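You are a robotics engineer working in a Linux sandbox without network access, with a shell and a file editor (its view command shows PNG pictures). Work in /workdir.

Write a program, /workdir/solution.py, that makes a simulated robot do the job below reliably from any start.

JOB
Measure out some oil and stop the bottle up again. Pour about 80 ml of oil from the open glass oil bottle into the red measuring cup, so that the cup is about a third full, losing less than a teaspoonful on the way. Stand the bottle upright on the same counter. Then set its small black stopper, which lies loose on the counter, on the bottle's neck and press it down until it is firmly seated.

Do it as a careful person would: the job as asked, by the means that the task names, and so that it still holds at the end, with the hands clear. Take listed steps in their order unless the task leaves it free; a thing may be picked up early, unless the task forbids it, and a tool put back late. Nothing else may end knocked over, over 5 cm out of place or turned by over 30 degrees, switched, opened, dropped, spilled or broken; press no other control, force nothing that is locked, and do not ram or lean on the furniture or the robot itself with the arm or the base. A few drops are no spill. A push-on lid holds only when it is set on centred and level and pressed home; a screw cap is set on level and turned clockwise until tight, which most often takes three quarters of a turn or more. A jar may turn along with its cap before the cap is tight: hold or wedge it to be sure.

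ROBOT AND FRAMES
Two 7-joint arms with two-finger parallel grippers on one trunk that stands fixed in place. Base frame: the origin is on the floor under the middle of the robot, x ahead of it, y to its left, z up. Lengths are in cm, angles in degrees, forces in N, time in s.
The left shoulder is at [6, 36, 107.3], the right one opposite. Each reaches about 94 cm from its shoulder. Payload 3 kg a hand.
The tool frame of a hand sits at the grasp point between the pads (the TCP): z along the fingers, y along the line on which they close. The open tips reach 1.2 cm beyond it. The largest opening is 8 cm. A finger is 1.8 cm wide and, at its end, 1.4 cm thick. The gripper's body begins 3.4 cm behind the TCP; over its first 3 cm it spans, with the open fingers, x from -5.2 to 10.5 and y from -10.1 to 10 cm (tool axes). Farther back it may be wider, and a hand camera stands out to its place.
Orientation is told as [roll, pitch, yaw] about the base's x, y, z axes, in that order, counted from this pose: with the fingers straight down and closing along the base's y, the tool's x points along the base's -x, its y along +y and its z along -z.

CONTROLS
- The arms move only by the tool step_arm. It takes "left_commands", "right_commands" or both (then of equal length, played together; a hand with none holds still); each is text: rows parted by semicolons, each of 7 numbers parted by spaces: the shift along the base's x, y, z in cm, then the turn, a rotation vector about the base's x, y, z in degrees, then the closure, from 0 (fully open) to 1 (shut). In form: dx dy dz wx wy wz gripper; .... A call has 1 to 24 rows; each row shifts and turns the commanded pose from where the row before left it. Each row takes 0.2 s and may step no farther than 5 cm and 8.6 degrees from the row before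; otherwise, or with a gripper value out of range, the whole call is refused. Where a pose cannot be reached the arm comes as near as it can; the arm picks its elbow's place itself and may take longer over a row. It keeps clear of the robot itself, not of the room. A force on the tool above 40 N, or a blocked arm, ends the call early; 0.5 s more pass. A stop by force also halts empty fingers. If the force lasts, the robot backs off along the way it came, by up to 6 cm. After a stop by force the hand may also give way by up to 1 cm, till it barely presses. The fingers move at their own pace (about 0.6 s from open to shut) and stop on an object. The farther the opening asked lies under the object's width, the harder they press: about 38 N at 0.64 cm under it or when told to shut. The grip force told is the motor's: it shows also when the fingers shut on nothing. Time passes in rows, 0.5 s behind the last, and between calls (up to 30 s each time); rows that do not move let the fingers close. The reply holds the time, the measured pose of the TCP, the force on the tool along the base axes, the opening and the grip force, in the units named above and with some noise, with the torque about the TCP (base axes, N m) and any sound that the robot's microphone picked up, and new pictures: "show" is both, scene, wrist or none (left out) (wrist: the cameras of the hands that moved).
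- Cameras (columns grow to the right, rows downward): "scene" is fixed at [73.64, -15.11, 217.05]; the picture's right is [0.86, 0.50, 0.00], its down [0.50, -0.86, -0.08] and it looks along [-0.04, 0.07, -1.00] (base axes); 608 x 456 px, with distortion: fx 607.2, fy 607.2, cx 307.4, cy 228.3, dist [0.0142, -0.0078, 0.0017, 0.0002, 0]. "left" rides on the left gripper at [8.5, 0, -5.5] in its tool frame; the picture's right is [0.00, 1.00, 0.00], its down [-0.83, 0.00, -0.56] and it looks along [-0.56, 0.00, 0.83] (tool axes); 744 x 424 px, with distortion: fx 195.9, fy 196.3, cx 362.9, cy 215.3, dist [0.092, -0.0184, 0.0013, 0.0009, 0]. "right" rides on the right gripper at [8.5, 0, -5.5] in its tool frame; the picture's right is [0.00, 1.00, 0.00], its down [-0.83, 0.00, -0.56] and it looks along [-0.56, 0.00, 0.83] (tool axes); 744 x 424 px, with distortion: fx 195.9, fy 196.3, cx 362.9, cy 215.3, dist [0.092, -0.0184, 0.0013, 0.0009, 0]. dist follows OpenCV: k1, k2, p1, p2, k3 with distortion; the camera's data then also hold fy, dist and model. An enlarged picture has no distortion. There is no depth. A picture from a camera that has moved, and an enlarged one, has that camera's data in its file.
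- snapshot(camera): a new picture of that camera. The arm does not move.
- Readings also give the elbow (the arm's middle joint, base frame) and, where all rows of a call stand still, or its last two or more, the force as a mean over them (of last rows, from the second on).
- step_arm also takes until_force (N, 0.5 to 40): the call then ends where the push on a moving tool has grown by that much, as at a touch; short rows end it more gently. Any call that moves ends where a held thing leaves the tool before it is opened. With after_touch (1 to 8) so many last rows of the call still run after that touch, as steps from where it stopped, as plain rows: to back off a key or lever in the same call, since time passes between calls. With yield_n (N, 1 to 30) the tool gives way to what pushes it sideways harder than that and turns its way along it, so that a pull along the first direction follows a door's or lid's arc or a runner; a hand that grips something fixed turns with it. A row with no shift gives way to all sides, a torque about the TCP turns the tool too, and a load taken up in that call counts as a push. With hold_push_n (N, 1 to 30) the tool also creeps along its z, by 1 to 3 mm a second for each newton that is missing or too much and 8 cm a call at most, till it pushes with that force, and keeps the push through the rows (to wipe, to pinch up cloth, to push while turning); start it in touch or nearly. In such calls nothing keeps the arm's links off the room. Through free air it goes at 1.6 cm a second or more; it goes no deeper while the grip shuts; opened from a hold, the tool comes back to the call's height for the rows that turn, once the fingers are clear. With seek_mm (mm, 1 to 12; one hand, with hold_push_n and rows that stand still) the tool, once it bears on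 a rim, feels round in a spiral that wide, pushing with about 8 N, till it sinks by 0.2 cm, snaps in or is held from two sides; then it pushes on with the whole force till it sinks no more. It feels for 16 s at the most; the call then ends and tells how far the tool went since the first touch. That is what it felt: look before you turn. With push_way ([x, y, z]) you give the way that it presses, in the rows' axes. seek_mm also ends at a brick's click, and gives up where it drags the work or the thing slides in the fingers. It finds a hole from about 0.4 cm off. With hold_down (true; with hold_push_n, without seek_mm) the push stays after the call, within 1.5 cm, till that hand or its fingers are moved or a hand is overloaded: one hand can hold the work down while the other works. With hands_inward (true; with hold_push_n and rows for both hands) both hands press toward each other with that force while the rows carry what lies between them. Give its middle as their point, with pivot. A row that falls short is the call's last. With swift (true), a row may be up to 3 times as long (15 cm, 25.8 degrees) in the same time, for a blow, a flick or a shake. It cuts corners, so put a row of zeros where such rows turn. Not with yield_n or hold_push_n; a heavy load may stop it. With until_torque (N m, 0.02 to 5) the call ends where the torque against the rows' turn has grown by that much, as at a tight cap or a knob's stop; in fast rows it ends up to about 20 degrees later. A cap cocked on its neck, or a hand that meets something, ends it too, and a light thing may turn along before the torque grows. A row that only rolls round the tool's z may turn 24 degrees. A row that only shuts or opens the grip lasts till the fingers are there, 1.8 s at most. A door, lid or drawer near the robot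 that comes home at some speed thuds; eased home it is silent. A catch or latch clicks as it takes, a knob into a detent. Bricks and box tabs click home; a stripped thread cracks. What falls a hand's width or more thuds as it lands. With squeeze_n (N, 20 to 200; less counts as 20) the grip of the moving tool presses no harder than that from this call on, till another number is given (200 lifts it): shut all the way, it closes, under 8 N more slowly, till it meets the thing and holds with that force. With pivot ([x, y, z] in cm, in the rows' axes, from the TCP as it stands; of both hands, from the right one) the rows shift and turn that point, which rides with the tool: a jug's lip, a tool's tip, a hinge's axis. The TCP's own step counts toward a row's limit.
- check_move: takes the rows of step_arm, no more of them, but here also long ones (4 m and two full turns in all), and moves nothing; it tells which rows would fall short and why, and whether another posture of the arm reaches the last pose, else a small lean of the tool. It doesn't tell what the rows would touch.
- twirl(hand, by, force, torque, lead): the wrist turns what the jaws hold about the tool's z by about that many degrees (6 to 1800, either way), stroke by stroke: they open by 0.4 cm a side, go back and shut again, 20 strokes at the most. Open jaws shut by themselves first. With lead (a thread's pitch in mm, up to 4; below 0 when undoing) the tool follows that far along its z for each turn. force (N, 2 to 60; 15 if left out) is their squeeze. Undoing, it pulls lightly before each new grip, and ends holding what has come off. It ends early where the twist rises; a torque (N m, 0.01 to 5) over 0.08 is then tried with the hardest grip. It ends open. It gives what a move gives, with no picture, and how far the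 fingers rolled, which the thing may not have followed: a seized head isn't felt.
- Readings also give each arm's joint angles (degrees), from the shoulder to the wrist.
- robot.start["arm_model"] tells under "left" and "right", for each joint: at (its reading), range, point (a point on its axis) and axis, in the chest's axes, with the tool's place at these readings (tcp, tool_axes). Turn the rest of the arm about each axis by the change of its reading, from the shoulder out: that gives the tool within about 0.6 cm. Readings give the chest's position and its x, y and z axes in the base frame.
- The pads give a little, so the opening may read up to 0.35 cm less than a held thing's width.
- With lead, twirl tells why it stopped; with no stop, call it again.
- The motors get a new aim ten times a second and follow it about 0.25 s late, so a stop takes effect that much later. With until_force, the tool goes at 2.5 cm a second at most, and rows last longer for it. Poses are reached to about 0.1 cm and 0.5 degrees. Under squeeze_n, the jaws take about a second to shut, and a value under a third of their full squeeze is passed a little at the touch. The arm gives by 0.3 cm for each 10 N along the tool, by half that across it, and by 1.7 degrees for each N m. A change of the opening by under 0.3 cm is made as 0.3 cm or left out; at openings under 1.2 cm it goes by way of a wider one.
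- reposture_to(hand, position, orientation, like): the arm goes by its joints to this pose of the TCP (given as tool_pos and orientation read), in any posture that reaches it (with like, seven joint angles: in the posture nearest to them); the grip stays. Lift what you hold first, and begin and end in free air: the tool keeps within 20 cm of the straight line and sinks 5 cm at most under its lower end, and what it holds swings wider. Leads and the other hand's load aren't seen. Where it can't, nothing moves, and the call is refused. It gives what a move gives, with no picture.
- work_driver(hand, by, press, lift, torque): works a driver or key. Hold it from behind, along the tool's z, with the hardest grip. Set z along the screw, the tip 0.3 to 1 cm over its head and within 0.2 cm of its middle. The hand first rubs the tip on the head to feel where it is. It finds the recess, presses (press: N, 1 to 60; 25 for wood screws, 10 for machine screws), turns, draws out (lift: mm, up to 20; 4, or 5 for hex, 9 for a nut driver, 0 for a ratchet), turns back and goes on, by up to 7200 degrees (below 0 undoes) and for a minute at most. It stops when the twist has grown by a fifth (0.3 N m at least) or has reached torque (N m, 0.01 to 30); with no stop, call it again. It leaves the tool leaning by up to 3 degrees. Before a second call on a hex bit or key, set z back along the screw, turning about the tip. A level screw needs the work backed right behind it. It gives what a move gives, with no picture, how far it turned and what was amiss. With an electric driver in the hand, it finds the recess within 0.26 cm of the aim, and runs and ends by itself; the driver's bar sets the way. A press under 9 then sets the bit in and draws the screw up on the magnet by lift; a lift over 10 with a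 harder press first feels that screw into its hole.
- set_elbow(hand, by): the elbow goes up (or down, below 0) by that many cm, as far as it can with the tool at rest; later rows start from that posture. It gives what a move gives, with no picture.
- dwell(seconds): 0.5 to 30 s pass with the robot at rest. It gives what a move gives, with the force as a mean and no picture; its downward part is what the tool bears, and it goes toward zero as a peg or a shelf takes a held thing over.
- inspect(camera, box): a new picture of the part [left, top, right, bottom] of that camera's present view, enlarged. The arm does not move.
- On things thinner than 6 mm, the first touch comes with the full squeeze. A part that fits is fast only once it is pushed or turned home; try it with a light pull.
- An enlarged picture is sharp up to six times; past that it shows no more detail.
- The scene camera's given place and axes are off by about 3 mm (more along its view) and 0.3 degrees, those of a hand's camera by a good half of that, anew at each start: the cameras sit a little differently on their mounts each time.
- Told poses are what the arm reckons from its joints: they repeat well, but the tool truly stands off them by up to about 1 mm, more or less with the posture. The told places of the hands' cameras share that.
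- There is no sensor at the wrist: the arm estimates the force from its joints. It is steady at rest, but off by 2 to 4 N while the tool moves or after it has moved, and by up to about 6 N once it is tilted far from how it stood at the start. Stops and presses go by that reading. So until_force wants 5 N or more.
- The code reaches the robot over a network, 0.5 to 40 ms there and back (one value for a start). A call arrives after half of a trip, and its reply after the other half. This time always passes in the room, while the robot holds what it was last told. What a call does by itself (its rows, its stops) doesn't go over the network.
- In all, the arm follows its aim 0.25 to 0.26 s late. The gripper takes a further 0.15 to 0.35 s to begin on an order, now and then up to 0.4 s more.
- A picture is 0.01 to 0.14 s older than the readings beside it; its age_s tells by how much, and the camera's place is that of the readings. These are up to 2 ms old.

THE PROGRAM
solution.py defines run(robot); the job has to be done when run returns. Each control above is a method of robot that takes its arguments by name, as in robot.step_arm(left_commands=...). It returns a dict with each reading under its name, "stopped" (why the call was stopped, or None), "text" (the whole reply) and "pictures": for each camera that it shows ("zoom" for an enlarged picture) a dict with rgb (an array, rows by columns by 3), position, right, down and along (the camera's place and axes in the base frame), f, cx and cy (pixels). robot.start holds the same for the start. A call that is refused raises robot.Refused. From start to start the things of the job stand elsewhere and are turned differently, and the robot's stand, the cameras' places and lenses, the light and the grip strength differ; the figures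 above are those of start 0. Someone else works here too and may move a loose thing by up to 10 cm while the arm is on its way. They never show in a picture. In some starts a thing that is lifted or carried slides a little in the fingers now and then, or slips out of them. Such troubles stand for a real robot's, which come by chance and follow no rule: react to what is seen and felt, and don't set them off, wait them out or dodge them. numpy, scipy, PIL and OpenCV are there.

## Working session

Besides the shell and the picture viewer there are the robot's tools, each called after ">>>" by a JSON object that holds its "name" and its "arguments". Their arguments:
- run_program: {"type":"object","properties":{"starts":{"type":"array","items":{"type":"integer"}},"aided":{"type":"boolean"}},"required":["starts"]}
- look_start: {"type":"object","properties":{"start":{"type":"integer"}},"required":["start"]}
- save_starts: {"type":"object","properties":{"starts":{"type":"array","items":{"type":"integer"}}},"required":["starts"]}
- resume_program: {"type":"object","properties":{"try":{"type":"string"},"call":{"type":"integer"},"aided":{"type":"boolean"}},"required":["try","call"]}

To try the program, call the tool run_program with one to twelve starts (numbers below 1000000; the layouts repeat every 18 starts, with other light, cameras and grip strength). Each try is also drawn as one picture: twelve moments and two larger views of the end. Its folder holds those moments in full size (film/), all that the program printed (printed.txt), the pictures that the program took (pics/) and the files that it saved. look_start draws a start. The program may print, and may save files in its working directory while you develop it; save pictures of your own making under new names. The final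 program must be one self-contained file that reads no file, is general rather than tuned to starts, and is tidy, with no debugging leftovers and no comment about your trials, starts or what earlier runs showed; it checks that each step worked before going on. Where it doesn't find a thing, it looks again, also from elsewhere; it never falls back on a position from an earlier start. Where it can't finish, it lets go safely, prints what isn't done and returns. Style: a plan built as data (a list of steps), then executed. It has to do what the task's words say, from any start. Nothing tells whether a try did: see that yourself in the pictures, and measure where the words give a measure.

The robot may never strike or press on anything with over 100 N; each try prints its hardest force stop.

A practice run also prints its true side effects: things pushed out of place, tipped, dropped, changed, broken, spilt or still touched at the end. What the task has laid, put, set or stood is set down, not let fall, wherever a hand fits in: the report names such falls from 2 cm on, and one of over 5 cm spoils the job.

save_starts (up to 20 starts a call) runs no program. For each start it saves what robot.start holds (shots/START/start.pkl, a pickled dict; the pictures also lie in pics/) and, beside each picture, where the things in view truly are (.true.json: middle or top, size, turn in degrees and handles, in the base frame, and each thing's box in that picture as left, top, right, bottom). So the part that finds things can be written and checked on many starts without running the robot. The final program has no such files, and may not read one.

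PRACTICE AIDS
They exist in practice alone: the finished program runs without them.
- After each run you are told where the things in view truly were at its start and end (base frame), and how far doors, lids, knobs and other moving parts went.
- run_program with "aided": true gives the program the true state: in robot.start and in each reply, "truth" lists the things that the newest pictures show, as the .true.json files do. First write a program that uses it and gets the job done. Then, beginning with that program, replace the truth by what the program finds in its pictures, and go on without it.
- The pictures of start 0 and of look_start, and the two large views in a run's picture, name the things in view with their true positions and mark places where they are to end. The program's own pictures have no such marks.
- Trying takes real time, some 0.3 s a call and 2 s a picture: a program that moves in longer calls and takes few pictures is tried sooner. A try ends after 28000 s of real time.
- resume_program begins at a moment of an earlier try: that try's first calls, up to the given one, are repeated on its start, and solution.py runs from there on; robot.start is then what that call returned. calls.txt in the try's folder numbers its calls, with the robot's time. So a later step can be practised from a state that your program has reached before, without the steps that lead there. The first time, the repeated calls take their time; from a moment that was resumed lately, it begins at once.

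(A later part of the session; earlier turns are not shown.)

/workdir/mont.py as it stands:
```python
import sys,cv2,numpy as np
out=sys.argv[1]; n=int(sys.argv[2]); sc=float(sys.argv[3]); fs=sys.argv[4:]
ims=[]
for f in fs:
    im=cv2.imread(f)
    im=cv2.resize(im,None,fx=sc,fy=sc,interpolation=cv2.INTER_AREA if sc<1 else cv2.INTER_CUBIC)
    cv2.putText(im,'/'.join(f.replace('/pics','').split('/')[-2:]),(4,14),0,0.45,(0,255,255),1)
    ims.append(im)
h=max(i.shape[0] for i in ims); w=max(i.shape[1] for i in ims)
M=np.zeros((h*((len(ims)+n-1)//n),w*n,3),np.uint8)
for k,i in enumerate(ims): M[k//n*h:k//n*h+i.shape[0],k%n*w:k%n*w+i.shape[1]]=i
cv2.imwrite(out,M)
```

View /workdir/pics/a.png

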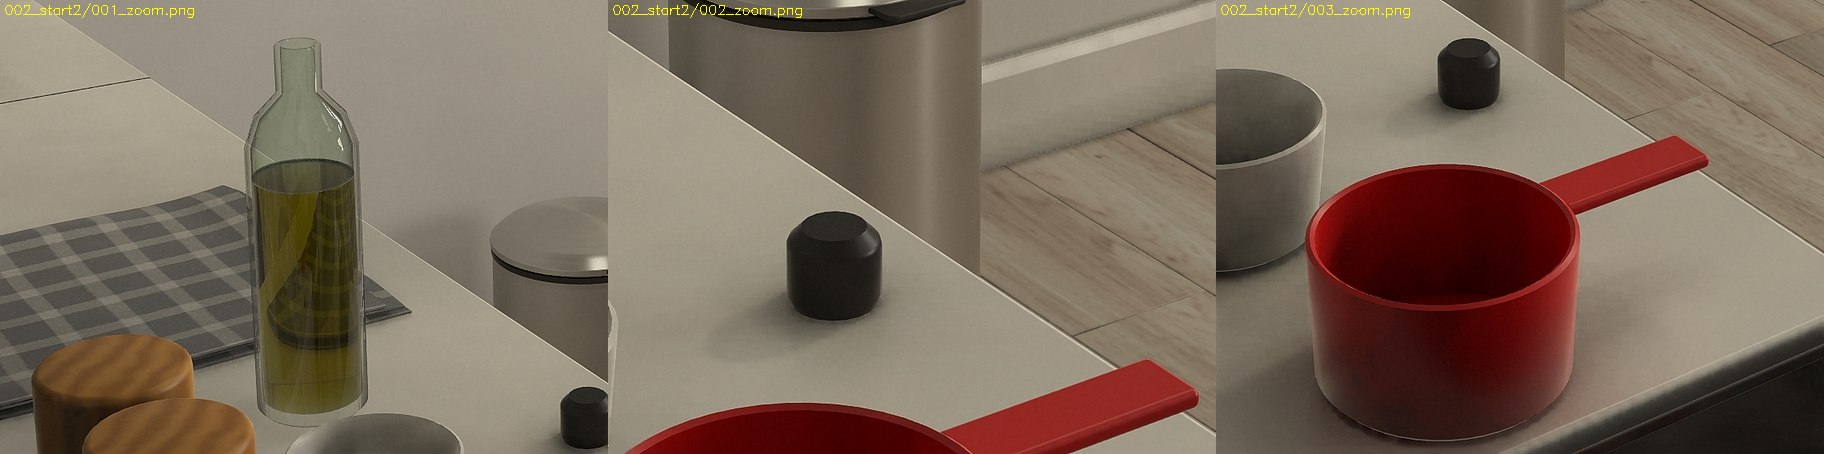

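```bash
cd /workdir; cat > kin.py <<'E'
import numpy as np,pickle
from scipy.spatial.transform import Rotation as Rot
S=pickle.load(open('/workdir/shots/0/start.pkl','rb'))
def rot(ax,deg):
    ax=np.asarray(ax,float); ax=ax/np.linalg.norm(ax); t=np.radians(deg)
    K=np.array([[0,-ax[2],ax[1]],[ax[2],0,-ax[0]],[-ax[1],ax[0],0]])
    return np.eye(3)+np.sin(t)*K+(1-np.cos(t))*K@K
class Arm:
    def __init__(s,h):
        m=S['arm_model'][h]; c=np.array(S['chest position'])
        s.at=np.array(m['at']); s.rng=np.array(m['range']); s.pt=np.array(m['point'])+c; s.ax=np.array(m['axis']); s.tcp=np.array(m['tcp'])+c; s.R0=np.array(m['tool_axes']).T
    def fk(s,q):
        R=np.eye(3); t=np.zeros(3); P=[];A=[]
        for i in range(7):
            P.append(R@s.pt[i]+t); A.append(R@s.ax[i])
            Ri=rot(s.ax[i],q[i]-s.at[i]); t=t+R@(s.pt[i]-Ri@s.pt[i]); R=R@Ri
        return R@s.tcp+t,R@s.R0,np.array(P),np.array(A)
    def ik(s,p,Rt,q0,n=150,center=0.0):
        q=np.array(q0,float); mid=s.rng.mean(1); half=(s.rng[:,1]-s.rng[:,0])/2
        for it in range(n):
            x,R,P,A=s.fk(q)
            e=np.r_[(p-x)/30,Rot.from_matrix(Rt@R.T).as_rotvec()]
            J=np.vstack([np.cross(A,x-P).T/30,A.T])
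            Ji=J.T@np.linalg.inv(J@J.T+1e-3*np.eye(6))
            dq=Ji@e
            if center and it<n-20:
                u=(q-mid)/half
                dq+=(np.eye(7)-np.linalg.pinv(J)@J)@(-center*u**7)
            m=np.abs(dq).max()
            if m>0.25: dq*=0.25/m
            q=np.clip(q+np.degrees(dq),s.rng[:,0],s.rng[:,1])
            if np.linalg.norm(e)<2e-4 and (not center or it>=n-20): break
        x,R,P,A=s.fk(q)
        return q,np.linalg.norm(p-x)+np.degrees(np.linalg.norm(Rot.from_matrix(Rt@R.T).as_rotvec()))/3
    def margin(s,q): return np.minimum(q-s.rng[:,0],s.rng[:,1]-q)
def side(yaw):
    z=np.array([np.cos(np.radians(yaw)),np.sin(np.radians(yaw)),0]); x=np.array([0,0,1.]); return np.c_[x,np.cross(z,x),z]
def pour(mu,beta,tilt):
    d=np.array([np.cos(np.radians(mu)),np.sin(np.radians(mu)),0])
    return rot(np.cross([0,0,1],d),tilt)@side(mu-90+beta)
E
cat > k1.py <<'E'
from kin import *
np.set_printoptions(precision=0,suppress=True,linewidth=200)
R=Arm('right'); rs=np.random.RandomState(0)
def sols(p,Rt,n=14):
    out=[]
    for k in range(n):
        q0=np.array([20,40,0,70,rs.uniform(-150,150),rs.uniform(0,90),rs.uniform(-200,110)])
        q,e=R.ik(np.array(p,float),Rt,q0,n=80,center=0.5)
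        if e<0.2 and not any(np.abs(q-o)[4:].max()<25 for o in out): out.append(q)
    return out
for b in [(93.1,-8.2),(69.6,-11.5),(80,-15)]:
    for yaw in [-10,0,15,30,45]:
        for q in sols([*b,100],side(yaw)):
            P=R.fk(q)[2]; print('grasp',b,yaw,q,'m',R.margin(q).min().round(),'elb',P[3],'wr',P[4])
E
python3 k1.py
```

```text
grasp (93.1, -8.2) -10 [ 38.  69. -39.  50. -97.  25. -42.] m 30.0 elb [ 34. -21. 113.] wr [ 72. -10. 107.]
grasp (93.1, -8.2) 0 [  39.   72.  -49.   46. -112.   15.  -20.] m 27.0 elb [ 34. -21. 112.] wr [ 72. -11. 108.]
grasp (93.1, -8.2) 15 [  30.   96.  -73.   32.   28.  -21. -131.] m 3.0 elb [ 37. -27. 102.] wr [ 75. -20.  94.]
grasp (93.1, -8.2) 15 [  44.   82.  -67.   41. -159.   12.   45.] m 5.0 elb [ 34. -20. 109.] wr [ 72.  -8. 106.]
grasp (93.1, -8.2) 30 [ -5.  76.  58.  42. 123.   9.   0.] m 23.0 elb [ 38. -32. 111.] wr [ 75. -18. 109.]
grasp (93.1, -8.2) 45 [ -1.  68.  36.  50. 100.  26.  41.] m 31.0 elb [ 38. -32. 113.] wr [ 74. -19. 107.]
grasp (69.6, -11.5) -10 [  70.   29.  -43.  119. -127.   50.  -16.] m 37.0 elb [ 18. -19. 132.] wr [ 49. -10. 108.]
grasp (69.6, -11.5) -10 [  93.   87.  -71.  121.   49.  -25. -135.] m 8.0 elb [ 12.  -4. 106.] wr [ 48. -14.  94.]
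grasp (69.6, -11.5) 0 [  64.   26.  -39.  122. -144.   50.   -8.] m 20.0 elb [ 19. -21. 133.] wr [ 49. -13. 109.]
grasp (69.6, -11.5) 30 [-41.  38.  61. 122. 162.  46. -20.] m 2.0 elb [ 28. -45. 130.] wr [ 53. -24. 108.]
grasp (69.6, -11.5) 45 [-47.  46.  67. 118. 135.  35.  -8.] m 29.0 elb [ 29. -49. 127.] wr [ 56. -27. 109.]
grasp (80, -15) -10 [  61.   45.  -48.   99. -129.   36.  -10.] m 35.0 elb [ 24. -16. 126.] wr [ 59. -13. 109.]
grasp (80, -15) -10 [  73.   88.  -71.  101.   48.  -25. -139.] m 8.0 elb [ 23.  -8. 106.] wr [ 59. -17.  93.]
grasp (80, -15) 0 [  64.   48.  -53.  100. -147.   34.   11.] m 17.0 elb [ 24. -15. 125.] wr [ 59. -13. 109.]
grasp (80, -15) 30 [-34.  50.  56. 100. 151.  33. -16.] m 13.0 elb [ 32. -46. 124.] wr [ 63. -27. 108.]
grasp (80, -15) 45 [-28.  44.  46.  99. 123.  38.  15.] m 41.0 elb [ 32. -43. 126.] wr [ 64. -28. 108.]
```

```bash
cd /workdir; cat > k2.py <<'E'
from kin import *
from scipy.spatial.transform import Slerp
np.set_printoptions(precision=0,suppress=True,linewidth=200)
R=Arm('right')
def follow(q,p1,R1,n=10):
    p0,R0,_,_=R.fk(q); sl=Slerp([0,1],Rot.from_matrix([R0,R1])); worst=999; err=0; jump=0
    for t in np.linspace(0,1,n+1)[1:]:
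        q2,e=R.ik(p0+(p1-p0)*t,sl(t).as_matrix(),q,n=30,center=0.3); jump=max(jump,np.abs(q2-q).max()); q=q2
        worst=min(worst,R.margin(q).min()); err=max(err,e)
    return q,worst,err,jump
for fam,yaw,q0 in [('A',-5,[60,45,-48,90,-125,35,-10]),('B',40,[-25,45,46,95,125,35,15])]:
  for mu in ([40,55,70,85,100] if fam=='A' else [40,55,70,85,100,115]):
    for beta in [30,50,70,90]:
      out=[]
      for b,c in [((93.1,-8.2),(80,14.7)),((69.6,-11.5),(68.7,16.3)),((78,-18),(82.3,14.7)),((80,-14),(69,4.7))]:
        q,e=R.ik(np.array([*b,100.]),side(yaw),q0,center=0.3)
        d=np.array([np.cos(np.radians(mu)),np.sin(np.radians(mu)),0])
        q,w0,e0,j0=follow(q,np.array([*b,108.]),side(yaw),2)
        pp=np.array([*c,101.5])-10*d
        q,w1,e1,j1=follow(q,pp+[0,0,6],pour(mu,beta,55))
        q,w2,e2,j2=follow(q,pp,pour(mu,beta,90),5)
        out.append((min(w0,w1,w2),max(e0,e1,e2),max(j0,j1,j2)))
      o=np.array(out); print(fam,mu,beta,'margin',o[:,0],'err',' '.join('%.1f'%x for x in o[:,1]),'jump',o[:,2],q)
E
time python3 k2.py
```

```text
A 40 30 margin [33. 32. 20. 28.] err 0.0 0.0 1.3 0.0 jump [11. 18. 24. 19.] [  80.   33.  -41.  101.  -44.   65. -154.]
A 40 50 margin [33. 32.  8. 28.] err 0.0 0.0 1.5 0.0 jump [15. 20. 29. 22.] [  70.   26.  -34.  102.  -31.   60. -164.]
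A 40 70 margin [25. 32. 20. 25.] err 0.0 0.0 1.7 0.0 jump [24. 27. 36. 30.] [  47.   21.  -12.  101.  -19.   59. -174.]
A 40 90 margin [16.  0.  0.  0.] err 0.7 45.0 36.1 54.2 jump [29. 28. 35. 35.] [  52.   59.  -77.   35. -118.  -33.  -24.]
A 55 30 margin [33. 32. 20. 28.] err 0.0 0.0 0.0 0.0 jump [10. 17. 22. 17.] [  83.   28.  -48.  111.  -55.   47. -155.]
A 55 50 margin [33. 32. 20. 26.] err 0.0 0.0 0.0 0.0 jump [14. 21. 31. 22.] [  64.   20.  -30.  109.  -40.   47. -172.]
A 55 70 margin [25. 27.  0. 18.] err 0.0 0.0 27.4 0.0 jump [23. 41. 32. 46.] [   1.   23.   37.  103.  -39.   57. -179.]
A 55 90 margin [8. 0. 0. 0.] err 1.8 44.1 30.3 55.7 jump [47. 52. 39. 41.] [  51.   60.  -84.   35. -112.  -33.  -42.]
A 70 30 margin [33. 32. 20. 26.] err 0.0 0.0 0.0 0.0 jump [11. 17. 23. 14.] [  82.   26.  -53.  115.  -69.   29. -154.]
A 70 50 margin [25. 27. 16. 17.] err 0.0 0.0 0.0 0.0 jump [21. 32. 34. 29.] [  36.   17.   -5.  112.  -54.   37. -178.]
A 70 70 margin [0. 0. 0. 0.] err 27.0 38.6 22.2 35.8 jump [38. 39. 31. 47.] [  51.   59.  -57.   36. -146.  -33.  -49.]
A 70 90 margin [0. 0. 0. 0.] err 35.1 43.1 33.3 57.4 jump [30. 45. 42. 39.] [  49.   63.  -93.   35. -103.  -33.  -60.]
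A 85 30 margin [27. 26. 17. 13.] err 0.0 0.0 0.0 0.0 jump [23. 21. 30. 15.] [  49.   20.  -23.  112.  -98.   23. -147.]
A 85 50 margin [0. 0. 7. 4.] err 14.3 28.2 0.0 0.0 jump [31. 38. 52. 44.] [ -19.   28.   53.  110.  -78.   40. -183.]
A 85 70 margin [0. 0. 0. 0.] err 19.4 34.8 22.4 34.6 jump [32. 44. 40. 38.] [  48.   62.  -64.   35. -133.  -33.  -69.]
A 85 90 margin [0. 0. 0. 0.] err 29.4 38.4 26.0 57.2 jump [27. 52. 49. 55.] [ 48.  65. -99.  35. -97. -33. -77.]
A 100 30 margin [18.  8.  2.  0.] err 0.0 0.0 0.0 1.4 jump [42. 19. 44. 27.] [ -17.   29.   45.  108. -122.   27. -157.]
A 100 50 margin [0. 0. 0. 0.] err 1.7 0.4 3.4 2.2 jump [50. 56. 49. 40.] [ -32.   45.   69.  106.  -90.   41. -198.]
A 100 70 margin [0. 0. 0. 0.] err 9.8 29.5 24.1 37.3 jump [70. 48. 56. 47.] [  46.   67.  -84.   35. -108.  -33.  -90.]
A 100 90 margin [0. 0. 0. 0.] err 19.6 34.9 27.5 45.5 jump [77. 56. 55. 64.] [ 47.  70. -93.  38. -93. -33. -99.]
B 40 30 margin [0. 0. 0. 0.] err 32.4 51.6 38.1 46.2 jump [45. 76. 54. 52.] [ 61.  63. -15.  35. 135. -33.  13.]
B 40 50 margin [0. 0. 0. 0.] err 36.3 47.7 31.0 46.9 jump [27. 59. 41. 41.] [ 48.  55.   8.  35. 134. -33.  10.]
B 40 70 margin [0. 0. 0. 0.] err 14.7 45.6 29.1 49.8 jump [35. 51. 28. 28.] [ 29.  53.  42.  35. 127. -33.   8.]
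B 40 90 margin [0. 0. 0. 0.] err 15.1 45.0 28.8 54.2 jump [24. 28. 40. 29.] [ 11.  59.  77.  35. 118. -33.   7.]
B 55 30 margin [0. 0. 0. 0.] err 31.9 44.9 28.0 20.9 jump [38. 59. 49. 54.] [ 71.  61. -46.  59. 157. -33.   3.]
B 55 50 margin [0. 0. 0. 0.] err 32.6 44.8 29.9 28.4 jump [23. 51. 37. 32.] [ 53.  52. -19.  50. 155. -33.  -6.]
B 55 70 margin [0. 0. 0. 0.] err 7.2 43.9 33.7 41.2 jump [24. 38. 25. 21.] [ 31.  52.  23.  36. 142. -33. -11.]
B 55 90 margin [0. 0. 0. 0.] err 11.3 4.6 12.2 1.3 jump [23. 35. 30. 34.] [ 87.  74. -95.  92.  74.  95. 119.]
B 70 30 margin [0. 0. 0. 0.] err 20.6 27.1 15.3 4.2 jump [29. 49. 39. 43.] [ 75.  53. -46.  79. 146. -33.   4.]
B 70 50 margin [0. 0. 0. 0.] err 1.3 37.6 25.3 15.3 jump [26. 32. 26. 18.] [ 51.  46. -19.  63. 154. -33. -18.]
B 70 70 margin [0. 0. 0. 6.] err 1.5 39.3 3.9 0.0 jump [17. 34. 30. 34.] [ 95.  72. -91. 101.  67.  68. 105.]
B 70 90 margin [0. 0. 0. 3.] err 8.3 0.0 9.9 0.0 jump [26. 26. 23. 24.] [ 82.  59. -82.  89.  59.  83. 107.]
B 85 30 margin [0. 0. 0. 3.] err 9.3 5.4 10.2 0.0 jump [25. 39. 40. 31.] [ 97.  63. -71. 112.  81.   4.  79.]
B 85 50 margin [13.  0. 11.  0.] err 0.0 28.2 0.0 7.3 jump [16. 30. 33. 20.] [ 41.  41.  -7.  69. 149. -33. -30.]
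B 85 70 margin [ 9. 15.  0. 13.] err 0.0 0.0 1.0 0.0 jump [11. 28. 22. 22.] [ 88.  49. -73. 102.  48.  50.  96.]
B 85 90 margin [ 0. 11.  0. 14.] err 5.5 0.0 7.3 0.0 jump [25. 24. 31. 21.] [ 67.  42. -56.  85.  35.  72. 102.]
B 100 30 margin [25.  5. 25. 17.] err 0.0 0.0 0.0 0.0 jump [15. 22. 33. 18.] [ 89.  55. -66. 103. 123.   8.  21.]
B 100 50 margin [30. 17. 27. 33.] err 0.0 0.0 0.0 0.0 jump [10. 30. 16. 20.] [ 76.  34. -51. 111.  42.  11.  80.]
B 100 70 margin [16. 17. 10. 23.] err 0.0 0.0 2.0 0.0 jump [12. 22. 24. 16.] [ 60.  29. -39. 100.  19.  38.  95.]
B 100 90 margin [10. 17.  9. 24.] err 6.7 0.0 8.9 0.0 jump [29. 25. 29. 21.] [ 49.  38. -33.  78.  20.  70.  95.]
B 115 30 margin [32. 17. 35. 28.] err 0.0 0.0 0.0 0.0 jump [ 7. 10. 13. 18.] [ 58.  34. -33.  95. 136.   6. -28.]
B 115 50 margin [32. 17. 35. 33.] err 0.0 0.0 0.0 0.0 jump [ 7. 18. 16. 14.] [ 39.  26. -13. 108.  22.   7.  73.]
B 115 70 margin [10. 17. 15. 33.] err 3.2 0.0 5.3 0.0 jump [27. 21. 29. 17.] [ 36.  28. -12.  94.   9.  38.  85.]
B 115 90 margin [22. 15. 24. 33.] err 10.7 0.6 13.0 0.0 jump [26. 36. 28. 24.] [ 36.  41. -17.  69.  11.  72.  85.]
real	0m17.464s
user	0m17.662s
sys	0m0.004s
```

```bash
cd /workdir; mkdir -p dev; cat > dev/lib.py <<'E'
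import numpy as np, cv2
from scipy.spatial.transform import Rotation as Rot
np.set_printoptions(precision=2,suppress=True,linewidth=200)
UP=np.array([0,0,1.]); HOME=np.diag([-1.,1,-1])
CAM_P=np.array([8.5,0,-5.5]); CAM_R=np.array([[0,1,0],[-.826,0,-.5637],[-.5637,0,.826]]).T
def unit(v): return np.asarray(v,float)/np.linalg.norm(v)
def heading(d): return np.array([np.cos(np.radians(d)),np.sin(np.radians(d)),0])
def turn(ax,deg): return Rot.from_rotvec(unit(ax)*deg,degrees=True).as_matrix()
def side(yaw):
    z=heading(yaw); return np.c_[UP,np.cross(z,UP),z]
def down(yaw,pitch=0): return turn(UP,yaw)@turn([0,1,0],-pitch)@HOME
def proj(p,X):
    d=np.asarray(X,float)-p['position']; z=d@p['along']; x=d@p['right']/z; y=d@p['down']/z
    if 'dist' in p:
        k1,k2,p1,p2,k3=p['dist']; r=x*x+y*y; g=1+k1*r+k2*r*r+k3*r**3
        x,y=x*g+2*p1*x*y+p2*(r+2*x*x),y*g+p1*(r+2*y*y)+2*p2*x*y
    return np.stack([p['cx']+p['f']*x,p['cy']+p.get('fy',p['f'])*y],-1)
class Bot:
    def __init__(s,robot):
        s.robot=robot; s.r=dict(robot.start); s.grip={h:(0. if s.r[h+'_opening']>7.5 else 1.) for h in('left','right')}; s.truth={}; s.pics={}; s.note(robot.start)
    def note(s,r):
        s.r.update(r); s.pics.update(r.get('pictures') or {})
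        for t in r.get('truth') or []: s.truth[t['name']]=t
        return r
    def call(s,name,**k): return s.note(getattr(s.robot,name)(**k))
    def pose(s,h): return np.array(s.r[h+'_tool_pos']),Rot.from_euler('xyz',s.r[h+'_orientation'],degrees=True).as_matrix()@HOME
    def say(s,h,tag=''):
        print(tag,h,'t',s.r['clock'],'p',s.r[h+'_tool_pos'],'q',s.r[h+'_joint angles'],'F',s.r[h+'_force'],'T',s.r[h+'_ft_torque'],'open',s.r[h+'_opening'],s.r[h+'_gripper_force'],s.r['stopped'])
    def rows(s,h,path,step=3.,deg=6.):
        p,R=s.pose(h); rows=[]
        for p1,R1 in path:
            w=Rot.from_matrix(R1@R.T).as_rotvec(degrees=True); d=np.asarray(p1)-p
            n=max(1,int(np.ceil(max(np.linalg.norm(d)/step,np.linalg.norm(w)/deg))))
            rows+=[np.r_[d/n,w/n,s.grip[h]]]*n; p,R=np.asarray(p1,float),R1
        return rows
    def play(s,h,rows,**k):
        for i in range(0,len(rows),24):
            r=s.call('step_arm',**{h+'_commands':'; '.join(' '.join('%.3f'%x for x in row) for row in rows[i:i+24])},show='none',**k)
            if r['stopped']: break
        return r
    def move(s,h,p,R=None,step=3.,deg=6.,**k):
        if R is None: R=s.pose(h)[1]
        r=s.play(h,s.rows(h,[(p,R)],step,deg),**k)
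        p1,R1=s.pose(h); e=np.linalg.norm(p1-p); a=np.degrees(Rot.from_matrix(R1@R.T).magnitude())
        if e>.3 or a>1: print('  short',h,round(e,2),round(a,1),r['stopped'])
        return r
    def jaws(s,h,g,**k):
        s.grip[h]=g; return s.play(h,[np.r_[np.zeros(6),g]]*3,**k)
    def repost(s,h,p,R,like=None):
        k={'like':list(like)} if like is not None else {}
        return s.call('reposture_to',hand=h,position=[float(x) for x in p],orientation=[float(x) for x in Rot.from_matrix(R@HOME).as_euler('xyz',degrees=True)],**k)
    def cam(s,c):
        if c=='scene': return s.pics[c]
        p,R=s.pose(c); A=R@CAM_R
        return dict(position=p+R@CAM_P,right=A[:,0],down=A[:,1],along=A[:,2],f=195.9,cx=362.9,cy=215.3,dist=[.092,-.0184,0,0,0])
    def zoom(s,c,X,rad):
        p=s.cam(c); pts=np.asarray(X)+rad*np.array([p['right'],-p['right'],p['down'],-p['down']]); uv=proj(p,pts)
        W,H=(608,456) if c=='scene' else (744,424)
        box=np.r_[uv.min(0),uv.max(0)]; box=np.clip(box,0,[W,H,W,H])
        return s.call('inspect',camera=c,box=[int(x) for x in box])['pictures']['zoom']
    def look(s,h,C,yaw,pitch):
        R=down(yaw,pitch); return s.move(h,np.asarray(C)-R@CAM_P,R,4,8)
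E
cat > solution.py <<'E'
import sys; sys.path.insert(0,'/workdir/dev')
from lib import *
def run(robot):
    b=Bot(robot)
    B=np.array(b.truth['oil bottle']['centre']); B[2]=91.5
    t=b.truth['measuring cup']; C=np.array(t['centre'])-2.95*heading(t['yaw']+90); C[2]=91.5
    print(B,C)
    b.repost('right',[55,-22,125],side(-5),like=[60,10,-40,120,-130,50,-15]); b.say('right')
    print(b.r['text'])
    b.move('right',B+[-16,1.4,9]); b.say('right')
    b.call('snapshot',camera='right'); b.zoom('right',B+[0,0,9],11); b.zoom('right',B+[0,0,17],3)
    b.look('left',C+[-4,20,22],-80,15); b.say('left')
    b.call('snapshot',camera='left'); b.zoom('left',B+[0,0,9],11); b.zoom('left',C+[0,0,3],6)
    b.move('right',B+[0,0,9],side(-5),2); b.say('right')
    b.call('dwell',seconds=2); b.say('right')
    b.jaws('right',1.); b.say('right')
    b.call('snapshot',camera='right')
    b.move('right',B+[0,0,17],side(-5),1.5); b.say('right')
    b.call('dwell',seconds=2); b.say('right')
    mu,beta=60,45; d=heading(mu)
    def pose(tilt,h):
        R=turn(np.cross(UP,d),tilt)@side(mu-90+beta)
        lip=turn(np.cross(UP,d),tilt)@(9.5*UP+1.1*d)
        return C-1.0*d+h*UP-lip,R
    b.move('right',*pose(50,19),2,4); b.say('right')
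    b.call('snapshot',camera='left');b.call('snapshot',camera='scene')
    b.move('right',*pose(68,11),1,3); b.say('right')
    for tilt in [72,76,78,80,82,84,86]:
        b.move('right',*pose(tilt,10),.5,1); b.say('right',tilt)
        b.zoom('left',C+[0,0,6],8)
        b.call('dwell',seconds=3); b.say('right','  dwell')
        b.zoom('left',C+[0,0,6],8)
    print(b.r['text'], b.truth)
    b.call('snapshot',camera='right');b.zoom('scene',C+[0,0,6],16)
    b.move('right',*pose(68,11),1,3); b.say('right')
    b.move('right',*pose(50,19),2,4); b.say('right')
    B2=np.array([B[0]-6,B[1],91.5])
    b.move('right',B2+[0,0,17],side(-5),2,4); b.say('right')
    b.move('right',B2+[0,0,10],side(-5),2,4); b.say('right')
    r=b.move('right',B2+[0,0,8],side(-5),.2,4,until_force=6); b.say('right'); print(r['text'])
    b.jaws('right',0.); b.move('right',B2+[-15,1.3,9]); b.say('right')
    b.zoom('right',B2+[0,0,9],11);b.zoom('left',B2+[0,0,9],11); b.zoom('left',C+[0,0,3],6)
    print(b.truth)
E
```

```text
(no output)
```

>>> {"name": "run_program", "arguments": {"starts": [2], "aided": true}}

```text
start 2: the program ran to its end; ended at 73 s after 59 calls; force stops 0; side effects: none; picture: runs/003_start2/film.png
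truly, at the start (base frame, cm): oil bottle middle [78.5, -14.5, 100.7], turned -140.0 degrees; measuring cup middle [77.2, 11.5, 94.0], turned 90.0 degrees; right counter top [90.0, -30.0, 91.5], turned -90.0 degrees
truly, at the end (base frame, cm): oil bottle middle [72.7, -14.6, 100.7], turned -136.0 degrees; measuring cup middle [77.2, 11.5, 94.0], turned 90.0 degrees; right counter top [90.0, -30.0, 91.5], turned -90.0 degrees; oil bottle stopper middle [69.2, -4.0, 92.6], turned -90.0 degrees; pepper mill top middle [94.7, 9.7, 102.7], turned to -0.0 degrees (shut 0.0, open 360.0); pepper mill middle [94.7, 9.7, 95.9], turned -90.0 degrees; salt mill top middle [94.4, 3.6, 102.7], turned to -0.0 degrees (shut 0.0, open 360.0); small cup middle [82.2, -0.5, 93.8], turned -90.0 degrees; salt mill middle [94.4, 3.6, 95.9], turned -90.0 degrees; canister lid middle [101.5, -0.4, 110.1], turned -90.0 degrees; steel canister middle [101.5, -0.4, 100.5], turned -90.0 degrees; ladle middle [111.0, 3.7, 102.7], turned 82.0 degrees; tea towel middle [86.0, -32.8, 91.8], its own corners [[69.3, -21.4, 91.6], [69.5, -21.9, 91.8], [70.1, -21.8, 91.9], [70.6, -21.8, 92.1]], 27% lying open; wooden spoon middle [113.1, 5.8, 105.0], turned -151.0 degrees; cooking spoon middle [110.9, 0.3, 104.7], turned 144.0 degrees; front right burner knob middle [117.3, 22.9, 110.8], turned to 0.0 degrees (shut 0.0, open 270.0)
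truly, parts that move: salt mill top turns from 0 (shut) to 360 (open) degrees: -0 at the start, -0 to -0 on the way, -0 at the end; pepper mill top turns from 0 (shut) to 360 (open) degrees: -0 at the start, -0 to -0 on the way, -0 at the end; front right burner knob turns from 0 (shut) to 270 (open) degrees: 0 at the start, 0 to 0 on the way, 0 at the end
 93.8], 'size': [7.6, 7.4, 4.5], 'yaw': -90.0, 'tilt': 0, 'foot_top_z': [91.5, 96.0]}, 'tea towel': {'name': 'tea towel', 'centre': [86.0, -32.8, 91.8], 'corners': [[102.5, -44.6, 91.6], [102.4, -21.8, 91.7], [69.3, -21.4, 91.6], [69.8, -44.5, 91.6]], 'top_z': 93.1, 'own_corners': [[69.3, -21.4, 91.6], [69.5, -21.9, 91.8], [70.1, -21.8, 91.9], [70.6, -21.8, 92.1]], 'lies_open': 0.27}, 'salt mill top': {'name': 'salt mill top', 'centre': [94.4, 3.6, 102.7], 'moves': 'turns', 'axis': [0.0, 0.0, 1.0], 'pivot': [94.4, 3.6, 101.4], 'now': -0.0, 'shut_open': [0.0, 360.0]}, 'salt mill': {'name': 'salt mill', 'centre': [94.4, 3.6, 95.9], 'size': [5.4, 5.4, 8.8], 'yaw': -90.0, 'tilt': 0, 'foot_top_z': [91.5, 100.3]}, 'pepper mill top': {'name': 'pepper mill top', 'centre': [94.7, 9.7, 102.7], 'moves': 'turns', 'axis': [0.0, 0.0, 1.0], 'pivot': [94.7, 9.7, 101.4], 'now': -0.0, 'shut_open': [0.0, 360.0]}, 'pepper mill': {'name': 'pepper mill', 'centre': [94.7, 9.7, 95.9], 'size': [5.4, 5.4, 8.8], 'yaw': -90.0, 'tilt': 0, 'foot_top_z': [91.5, 100.3]}, 'steel canister': {'name': 'steel canister', 'centre': [101.5, -0.4, 100.5], 'size': [5.8, 5.8, 18.0], 'yaw': -90.0, 'tilt': 0, 'foot_top_z': [91.5, 109.5]}, 'canister lid': {'name': 'canister lid', 'centre': [101.5, -0.4, 110.1], 'size': [4.7, 4.7, 1.2], 'yaw': -90.0, 'tilt': 0, 'foot_top_z': [109.5, 110.7]}, 'garlic bulb': {'name': 'garlic bulb', 'centre': [107.0, -13.0, 96.7], 'size':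 [4.8, 4.8, 4.4], 'yaw': -20.0, 'tilt': 3, 'foot_top_z': [94.3, 99.0]}, 'mortar': {'name': 'mortar', 'centre': [106.2, -10.5, 96.0], 'size': [14.0, 13.6, 9.1], 'yaw': -90.0, 'tilt': 0, 'foot_top_z': [91.5, 100.6]}, 'ladle': {'name': 'ladle', 'centre': [111.0, 3.7, 102.7], 'size': [8.0, 2.8, 27.5], 'yaw': 82.0, 'tilt': 37, 'foot_top_z': [90.4, 114.9]}, 'wooden spoon': {'name': 'wooden spoon', 'centre': [113.1, 5.8, 105.0], 'size': [5.0, 1.2, 30.0], 'yaw': -151.0, 'tilt': 34, 'foot_top_z': [91.5, 118.5]}, 'cooking spoon': {'name': 'cooking spoon', 'centre': [110.9, 0.3, 104.7], 'size': [5.2, 1.3, 31.5], 'yaw': 144.0, 'tilt': 37, 'foot_top_z': [91.6, 117.9]}, 'front right burner knob': {'name': 'front right burner knob', 'centre': [117.3, 22.9, 110.8], 'handles': [[116.0, 22.9, 110.8]], 'moves': 'turns', 'axis': [1.0, 0.0, 0.0], 'pivot': [118.5, 22.9, 110.8], 'now': 0.0, 'shut_open': [0.0, 270.0]}, 'skimmer': {'name': 'skimmer', 'centre': [115.7, 6.0, 105.4], 'size': [1.0, 9.0, 32.2], 'yaw': -141.0, 'tilt': 36, 'foot_top_z': [90.6, 120.2]}}
```

```bash
cd /workdir; cut -c1-260 runs/003_start2/printed.txt; ls runs/003_start2/pics/*.png
```

```text
[ 78.5 -14.5  91.5] [80.15 11.5  91.5 ]
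 right t 3.8 p [55.0, -22.01, 124.99] q [27.4, -31.2, -6.9, 144.4, -130.9, 35.9, -47.1] F [0.7, -0.6, 2.0] T [0.25, 0.7, 0.35] open 8.0 0.0 None
clock: 3.8
left_tool_pos: [45.71, 16.27, 130.15]
left_orientation: [0.0, 0.0, 0.0]
left_force: [-0.2, 0.5, 0.9]
left_ft_torque: [0.13, 0.05, 0.06]
left_opening: 8.0
left_gripper_force: 0.0
left_joint angles: [14.5, -18.7, 9.4, 104.3, 3.0, 94.2, 23.6]
left_elbow: [3.3, 35.3, 139.78]
right_tool_pos: [55.0, -22.01, 124.99]
right_orientation: [-162.3, 89.8, 12.8]
right_force: [0.7, -0.6, 2.0]
right_ft_torque: [0.25, 0.7, 0.35]
right_opening: 8.0
right_gripper_force: 0.0
right_joint angles: [27.4, -31.2, -6.9, 144.4, -130.9, 35.9, -47.1]
right_elbow: [-1.9, -41.19, 138.61]
chest position: [0.02, -0.01, 107.31]
chest axes: [[1.0, 0.0, 0.0], [0.0, 1.0, 0.0001], [0.0, -0.0001, 1.0]]
 right t 6.4 p [62.47, -13.05, 100.5] q [32.2, 11.2, -0.8, 136.6, -138.9, 64.8, -20.2] F [0.6, -1.0, 1.1] T [0.2, 0.63, 0.15] open 8.0 0.0 None
 left t 9.2 p [77.81, 21.99, 110.44] q [5.3, 31.2, 3.2, 71.2, 13.0, 73.3, -75.5] F [0.9, 2.1, -0.6] T [-0.13, 0.19, -0.13] open 8.0 0.1 None
 right t 11.7 p [78.5, -14.58, 100.44] q [26.7, 29.9, -6.2, 106.4, -144.8, 50.3, -21.0] F [0.2, -0.9, 1.7] T [0.34, 0.59, 0.3] open 8.0 0.0 None
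 right t 14.2 p [78.47, -14.55, 100.46] q [26.7, 29.9, -6.2, 106.4, -144.9, 50.4, -21.0] F [0.3, -0.6, 1.6] T [0.39, 0.6, 0.22] open 8.0 0.0 None
 right t 15.7 p [78.49, -14.54, 100.46] q [26.7, 29.9, -6.2, 106.4, -144.9, 50.3, -21.1] F [-0.1, 0.1, 1.9] T [0.37, 0.66, 0.17] open 5.34 39.0 None
 right t 17.5 p [78.55, -14.49, 108.54] q [26.3, 22.5, -6.6, 105.4, -141.9, 43.4, -26.9] F [1.5, -1.1, -2.5] T [0.25, 0.57, 0.39] open 5.34 39.1 None
 right t 20.1 p [78.54, -14.47, 108.53] q [26.3, 22.5, -6.6, 105.4, -141.9, 43.5, -26.8] F [1.4, -0.7, -2.5] T [0.23, 0.58, 0.33] open 5.34 39.4 None
 right t 23.5 p [75.59, 3.7, 105.3] q [30.5, 31.9, -1.2, 89.3, -78.5, 22.1, -126.2] F [0.9, -1.0, -3.3] T [0.08, 0.32, 0.22] open 5.34 39.0 None
 right t 25.6 p [74.97, 2.67, 100.05] q [29.4, 35.6, 3.4, 88.1, -67.1, 34.7, -148.9] F [-0.4, 0.1, -2.0] T [0.25, 0.43, -0.01] open 5.26 37.0 None
72 right t 26.9 p [75.07, 2.54, 99.53] q [29.7, 36.6, 3.9, 86.6, -65.5, 38.2, -152.6] F [-0.6, -0.3, -1.7] T [0.21, 0.43, 0.03] open 5.26 37.0 None
  dwell right t 30.5 p [75.06, 2.55, 99.52] q [29.7, 36.6, 3.9, 86.7, -65.5, 38.2, -152.6] F [-0.6, -0.3, -1.8] T [0.2, 0.44, 0.02] open 5.26 36.8 None
76 right t 32.0 p [74.87, 2.33, 100.23] q [29.1, 36.3, 5.5, 85.6, -61.9, 42.1, -159.0] F [-0.3, -0.9, -2.5] T [0.36, 0.28, 0.11] open 5.26 37.0 None
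  dwell right t 35.6 p [74.86, 2.35, 100.23] q [29.1, 36.3, 5.5, 85.6, -62.0, 42.0, -159.0] F [-0.4, -0.8, -2.5] T [0.36, 0.26, 0.14] open 5.26 36.3 None
78 right t 36.8 p [74.88, 2.42, 100.62] q [29.3, 36.6, 5.9, 84.4, -61.2, 44.2, -161.4] F [-0.2, -0.8, -3.4] T [0.25, 0.28, 0.15] open 5.26 36.5 None
  dwell right t 40.3 p [74.88, 2.42, 100.63] q [29.3, 36.6, 5.9, 84.4, -61.1, 44.2, -161.4] F [-0.2, -1.0, -3.6] T [0.24, 0.27, 0.16] open 5.26 37.3 None
80 right t 41.5 p [74.92, 2.35, 100.99] q [29.5, 36.8, 6.2, 83.5, -60.3, 46.3, -163.7] F [1.3, -1.4, -3.5] T [0.38, 0.29, 0.29] open 5.26 37.1 None
  dwell right t 45.1 p [74.92, 2.34, 100.98] q [29.5, 36.8, 6.2, 83.5, -60.3, 46.3, -163.7] F [1.3, -1.5, -3.5] T [0.41, 0.27, 0.29] open 5.26 36.3 None
82 right t 46.3 p [74.82, 2.36, 101.22] q [29.7, 37.2, 6.6, 82.2, -59.3, 49.0, -166.4] F [0.0, 0.1, -3.4] T [-0.07, 0.29, 0.19] open 5.26 37.3 None
  dwell right t 49.8 p [74.84, 2.37, 101.24] q [29.7, 37.2, 6.6, 82.1, -59.3, 48.9, -166.4] F [0.0, 0.5, -3.1] T [-0.09, 0.3, 0.18] open 5.26 36.8 None
84 right t 50.8 p [74.87, 2.29, 101.61] q [29.8, 37.5, 7.0, 80.9, -58.2, 51.1, -168.4] F [-1.3, -0.8, -3.1] T [0.26, 0.28, 0.22] open 5.26 37.0 None
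  dwell right t 54.4 p [74.88, 2.29, 101.6] q [29.8, 37.5, 7.0, 80.9, -58.2, 51.1, -168.4] F [-1.3, -0.5, -2.9] T [0.31, 0.29, 0.23] open 5.26 36.6 None
86 right t 55.6 p [74.89, 2.41, 101.94] q [30.2, 38.1, 7.2, 79.4, -57.6, 53.3, -170.5] F [0.3, -0.4, -3.2] T [0.17, 0.24, 0.14] open 5.26 36.8 None
  dwell right t 59.1 p [74.89, 2.41, 101.94] q [30.2, 38.0, 7.2, 79.4, -57.6, 53.3, -170.5] F [0.2, -0.4, -3.0] T [0.15, 0.25, 0.16] open 5.26 37.0 None
3.48 times; it has an f, cx and cy of its own {'oil bottle': {'name': 'oil bottle', 'centre': [75.1, 2.5, 101.9], 'size': [5.4, 5.4, 18.5], 'yaw': -79.0, 'tilt': 85, 'foot_top_z': [98.2, 105.6]}, 'measuring cup': {'name': 'measuring cup', 'centre': [77.2, 11.5
 right t 61.0 p [75.0, 2.68, 100.02] q [29.5, 35.6, 3.3, 88.1, -67.6, 34.7, -148.5] F [0.1, -0.9, -2.0] T [0.3, 0.52, 0.22] open 5.26 36.5 None
 right t 62.5 p [75.66, 3.68, 105.21] q [30.3, 32.1, -0.9, 89.1, -78.4, 22.3, -126.9] F [2.5, -0.1, -2.9] T [0.13, 0.66, 0.08] open 5.26 36.7 None
 right t 65.9 p [72.42, -14.47, 108.34] q [30.0, 13.9, -7.2, 118.7, -141.3, 48.8, -25.9] F [1.3, -0.8, -3.1] T [0.26, 0.5, 0.3] open 5.26 36.8 None
 right t 67.2 p [72.48, -14.53, 101.57] q [30.0, 20.9, -6.5, 119.3, -143.9, 54.9, -20.2] F [1.2, -1.4, -2.2] T [0.33, 0.63, 0.38] open 5.26 36.8 None
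  short right 1.03 0.1 stopped in row 9 (right hand): the force on the tool changed by as much as was asked; the commanded pose now lies on the row's line, as far along as the tool got
 right t 69.4 p [72.6, -14.55, 100.52] q [29.9, 22.2, -6.4, 119.1, -144.1, 55.7, -19.5] F [2.4, -0.5, 0.1] T [0.26, 0.64, 0.38] open 5.26 36.5 stopped in row 9 (right hand): the force on the tool changed by as much as was asked; the commanded pose now lies on 
clock: 69.4
left_tool_pos: [77.81, 22.0, 110.32]
left_orientation: [0.1, -14.8, -79.9]
left_force: [1.1, 2.7, 1.1]
left_ft_torque: [-0.31, 0.16, -0.02]
left_opening: 8.0
left_gripper_force: 0.1
left_joint angles: [5.4, 31.1, 3.2, 71.7, 13.0, 73.0, -75.2]
left_elbow: [29.21, 33.39, 130.11]
right_tool_pos: [72.6, -14.55, 100.52]
right_orientation: [-176.9, 90.0, -2.0]
right_force: [2.4, -0.5, 0.1]
right_ft_torque: [0.26, 0.64, 0.38]
right_opening: 5.26
right_gripper_force: 36.5
right_joint angles: [29.9, 22.2, -6.4, 119.1, -144.1, 55.7, -19.5]
right_elbow: [23.4, -27.13, 133.5]
right joints allow a turn about the tool's z of: [140.0, -290.0]
chest position: [0.02, -0.0, 107.31]
chest axes: [[1.0, 0.0, 0.0], [0.0, 1.0, 0.0], [0.0, 0.0, 1.0]]
stopped in row 9 (right hand): the force on the tool changed by as much as was asked; the commanded pose now lies on the row's line, as far along as the tool got
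 right t 72.7 p [57.5, -13.16, 100.47] q [36.5, 5.5, -1.3, 144.8, -136.0, 67.6, -20.1] F [1.4, 0.2, 0.8] T [0.37, 0.59, 0.33] open 7.96 0.1 None
{'oil bottle': {'name': 'oil bottle', 'centre': [72.7, -14.6, 100.7], 'size': [5.4, 5.4, 18.5], 'yaw': -136.0, 'tilt': 0, 'foot_top_z': [91.5, 110.0]}, 'measuring cup': {'name': 'measuring cup', 'centre': [77.2, 11.5, 94.0], 'size': [9.0, 14.9, 5.0], 'yaw': 90
runs/003_start2/pics/000_left.png
runs/003_start2/pics/000_right.png
runs/003_start2/pics/000_scene.png
runs/003_start2/pics/004_right.png
runs/003_start2/pics/005_zoom.png
runs/003_start2/pics/006_zoom.png
runs/003_start2/pics/008_left.png
runs/003_start2/pics/009_zoom.png
runs/003_start2/pics/010_zoom.png
runs/003_start2/pics/015_right.png
runs/003_start2/pics/021_left.png
runs/003_start2/pics/022_scene.png
runs/003_start2/pics/025_zoom.png
runs/003_start2/pics/028_zoom.png
runs/003_start2/pics/030_zoom.png
runs/003_start2/pics/033_zoom.png
runs/003_start2/pics/035_zoom.png
runs/003_start2/pics/037_zoom.png
runs/003_start2/pics/040_zoom.png
runs/003_start2/pics/042_zoom.png
runs/003_start2/pics/044_zoom.png
runs/003_start2/pics/047_zoom.png
runs/003_start2/pics/049_zoom.png
runs/003_start2/pics/051_zoom.png
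runs/003_start2/pics/054_zoom.png
runs/003_start2/pics/056_zoom.png
runs/003_start2/pics/057_right.png
runs/003_start2/pics/058_zoom.png
runs/003_start2/pics/069_zoom.png
runs/003_start2/pics/070_zoom.png
runs/003_start2/pics/071_zoom.png
```

View /workdir/runs/003_start2/film.png

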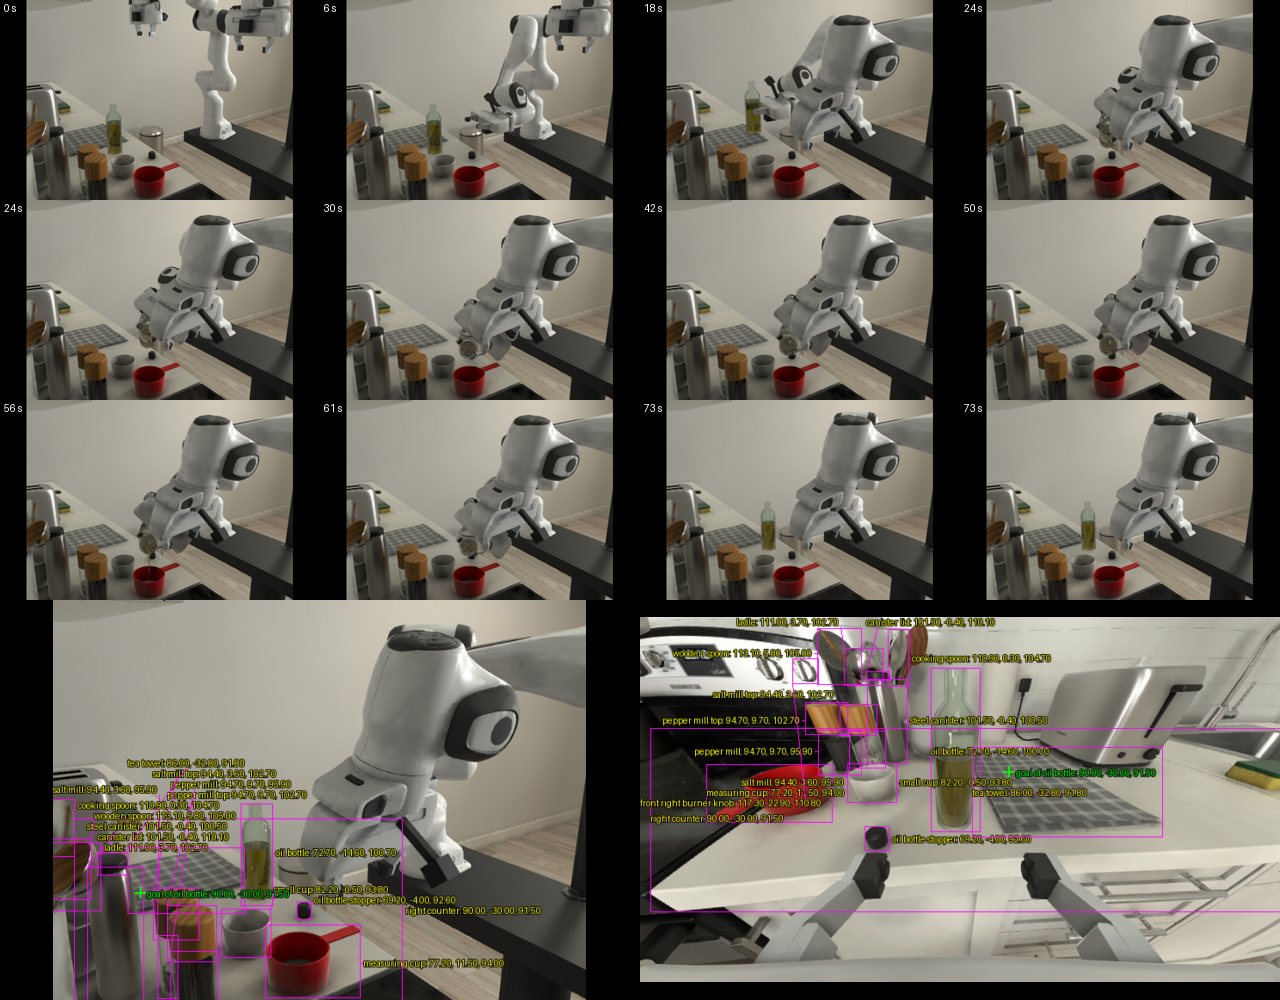

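```bash
cd /workdir; P=runs/003_start2/pics; python3 mont.py pics/a.png 3 0.85 $P/004* $P/005*png $P/006*png $P/008*png $P/009*png $P/010*png $P/015*png $P/021*png $P/057*png $P/069*png $P/070*png $P/071*png 2>/dev/null || python3 mont.py pics/a.png 3 0.85 $P/0{04,05,06,08,09,10,15,21,57,69,70,71}*png; python3 mont.py pics/b.png 3 0.85 $P/0{28,37,40,42,44,47,49,51,54,56,58}*png
```

```text
(no output)
```

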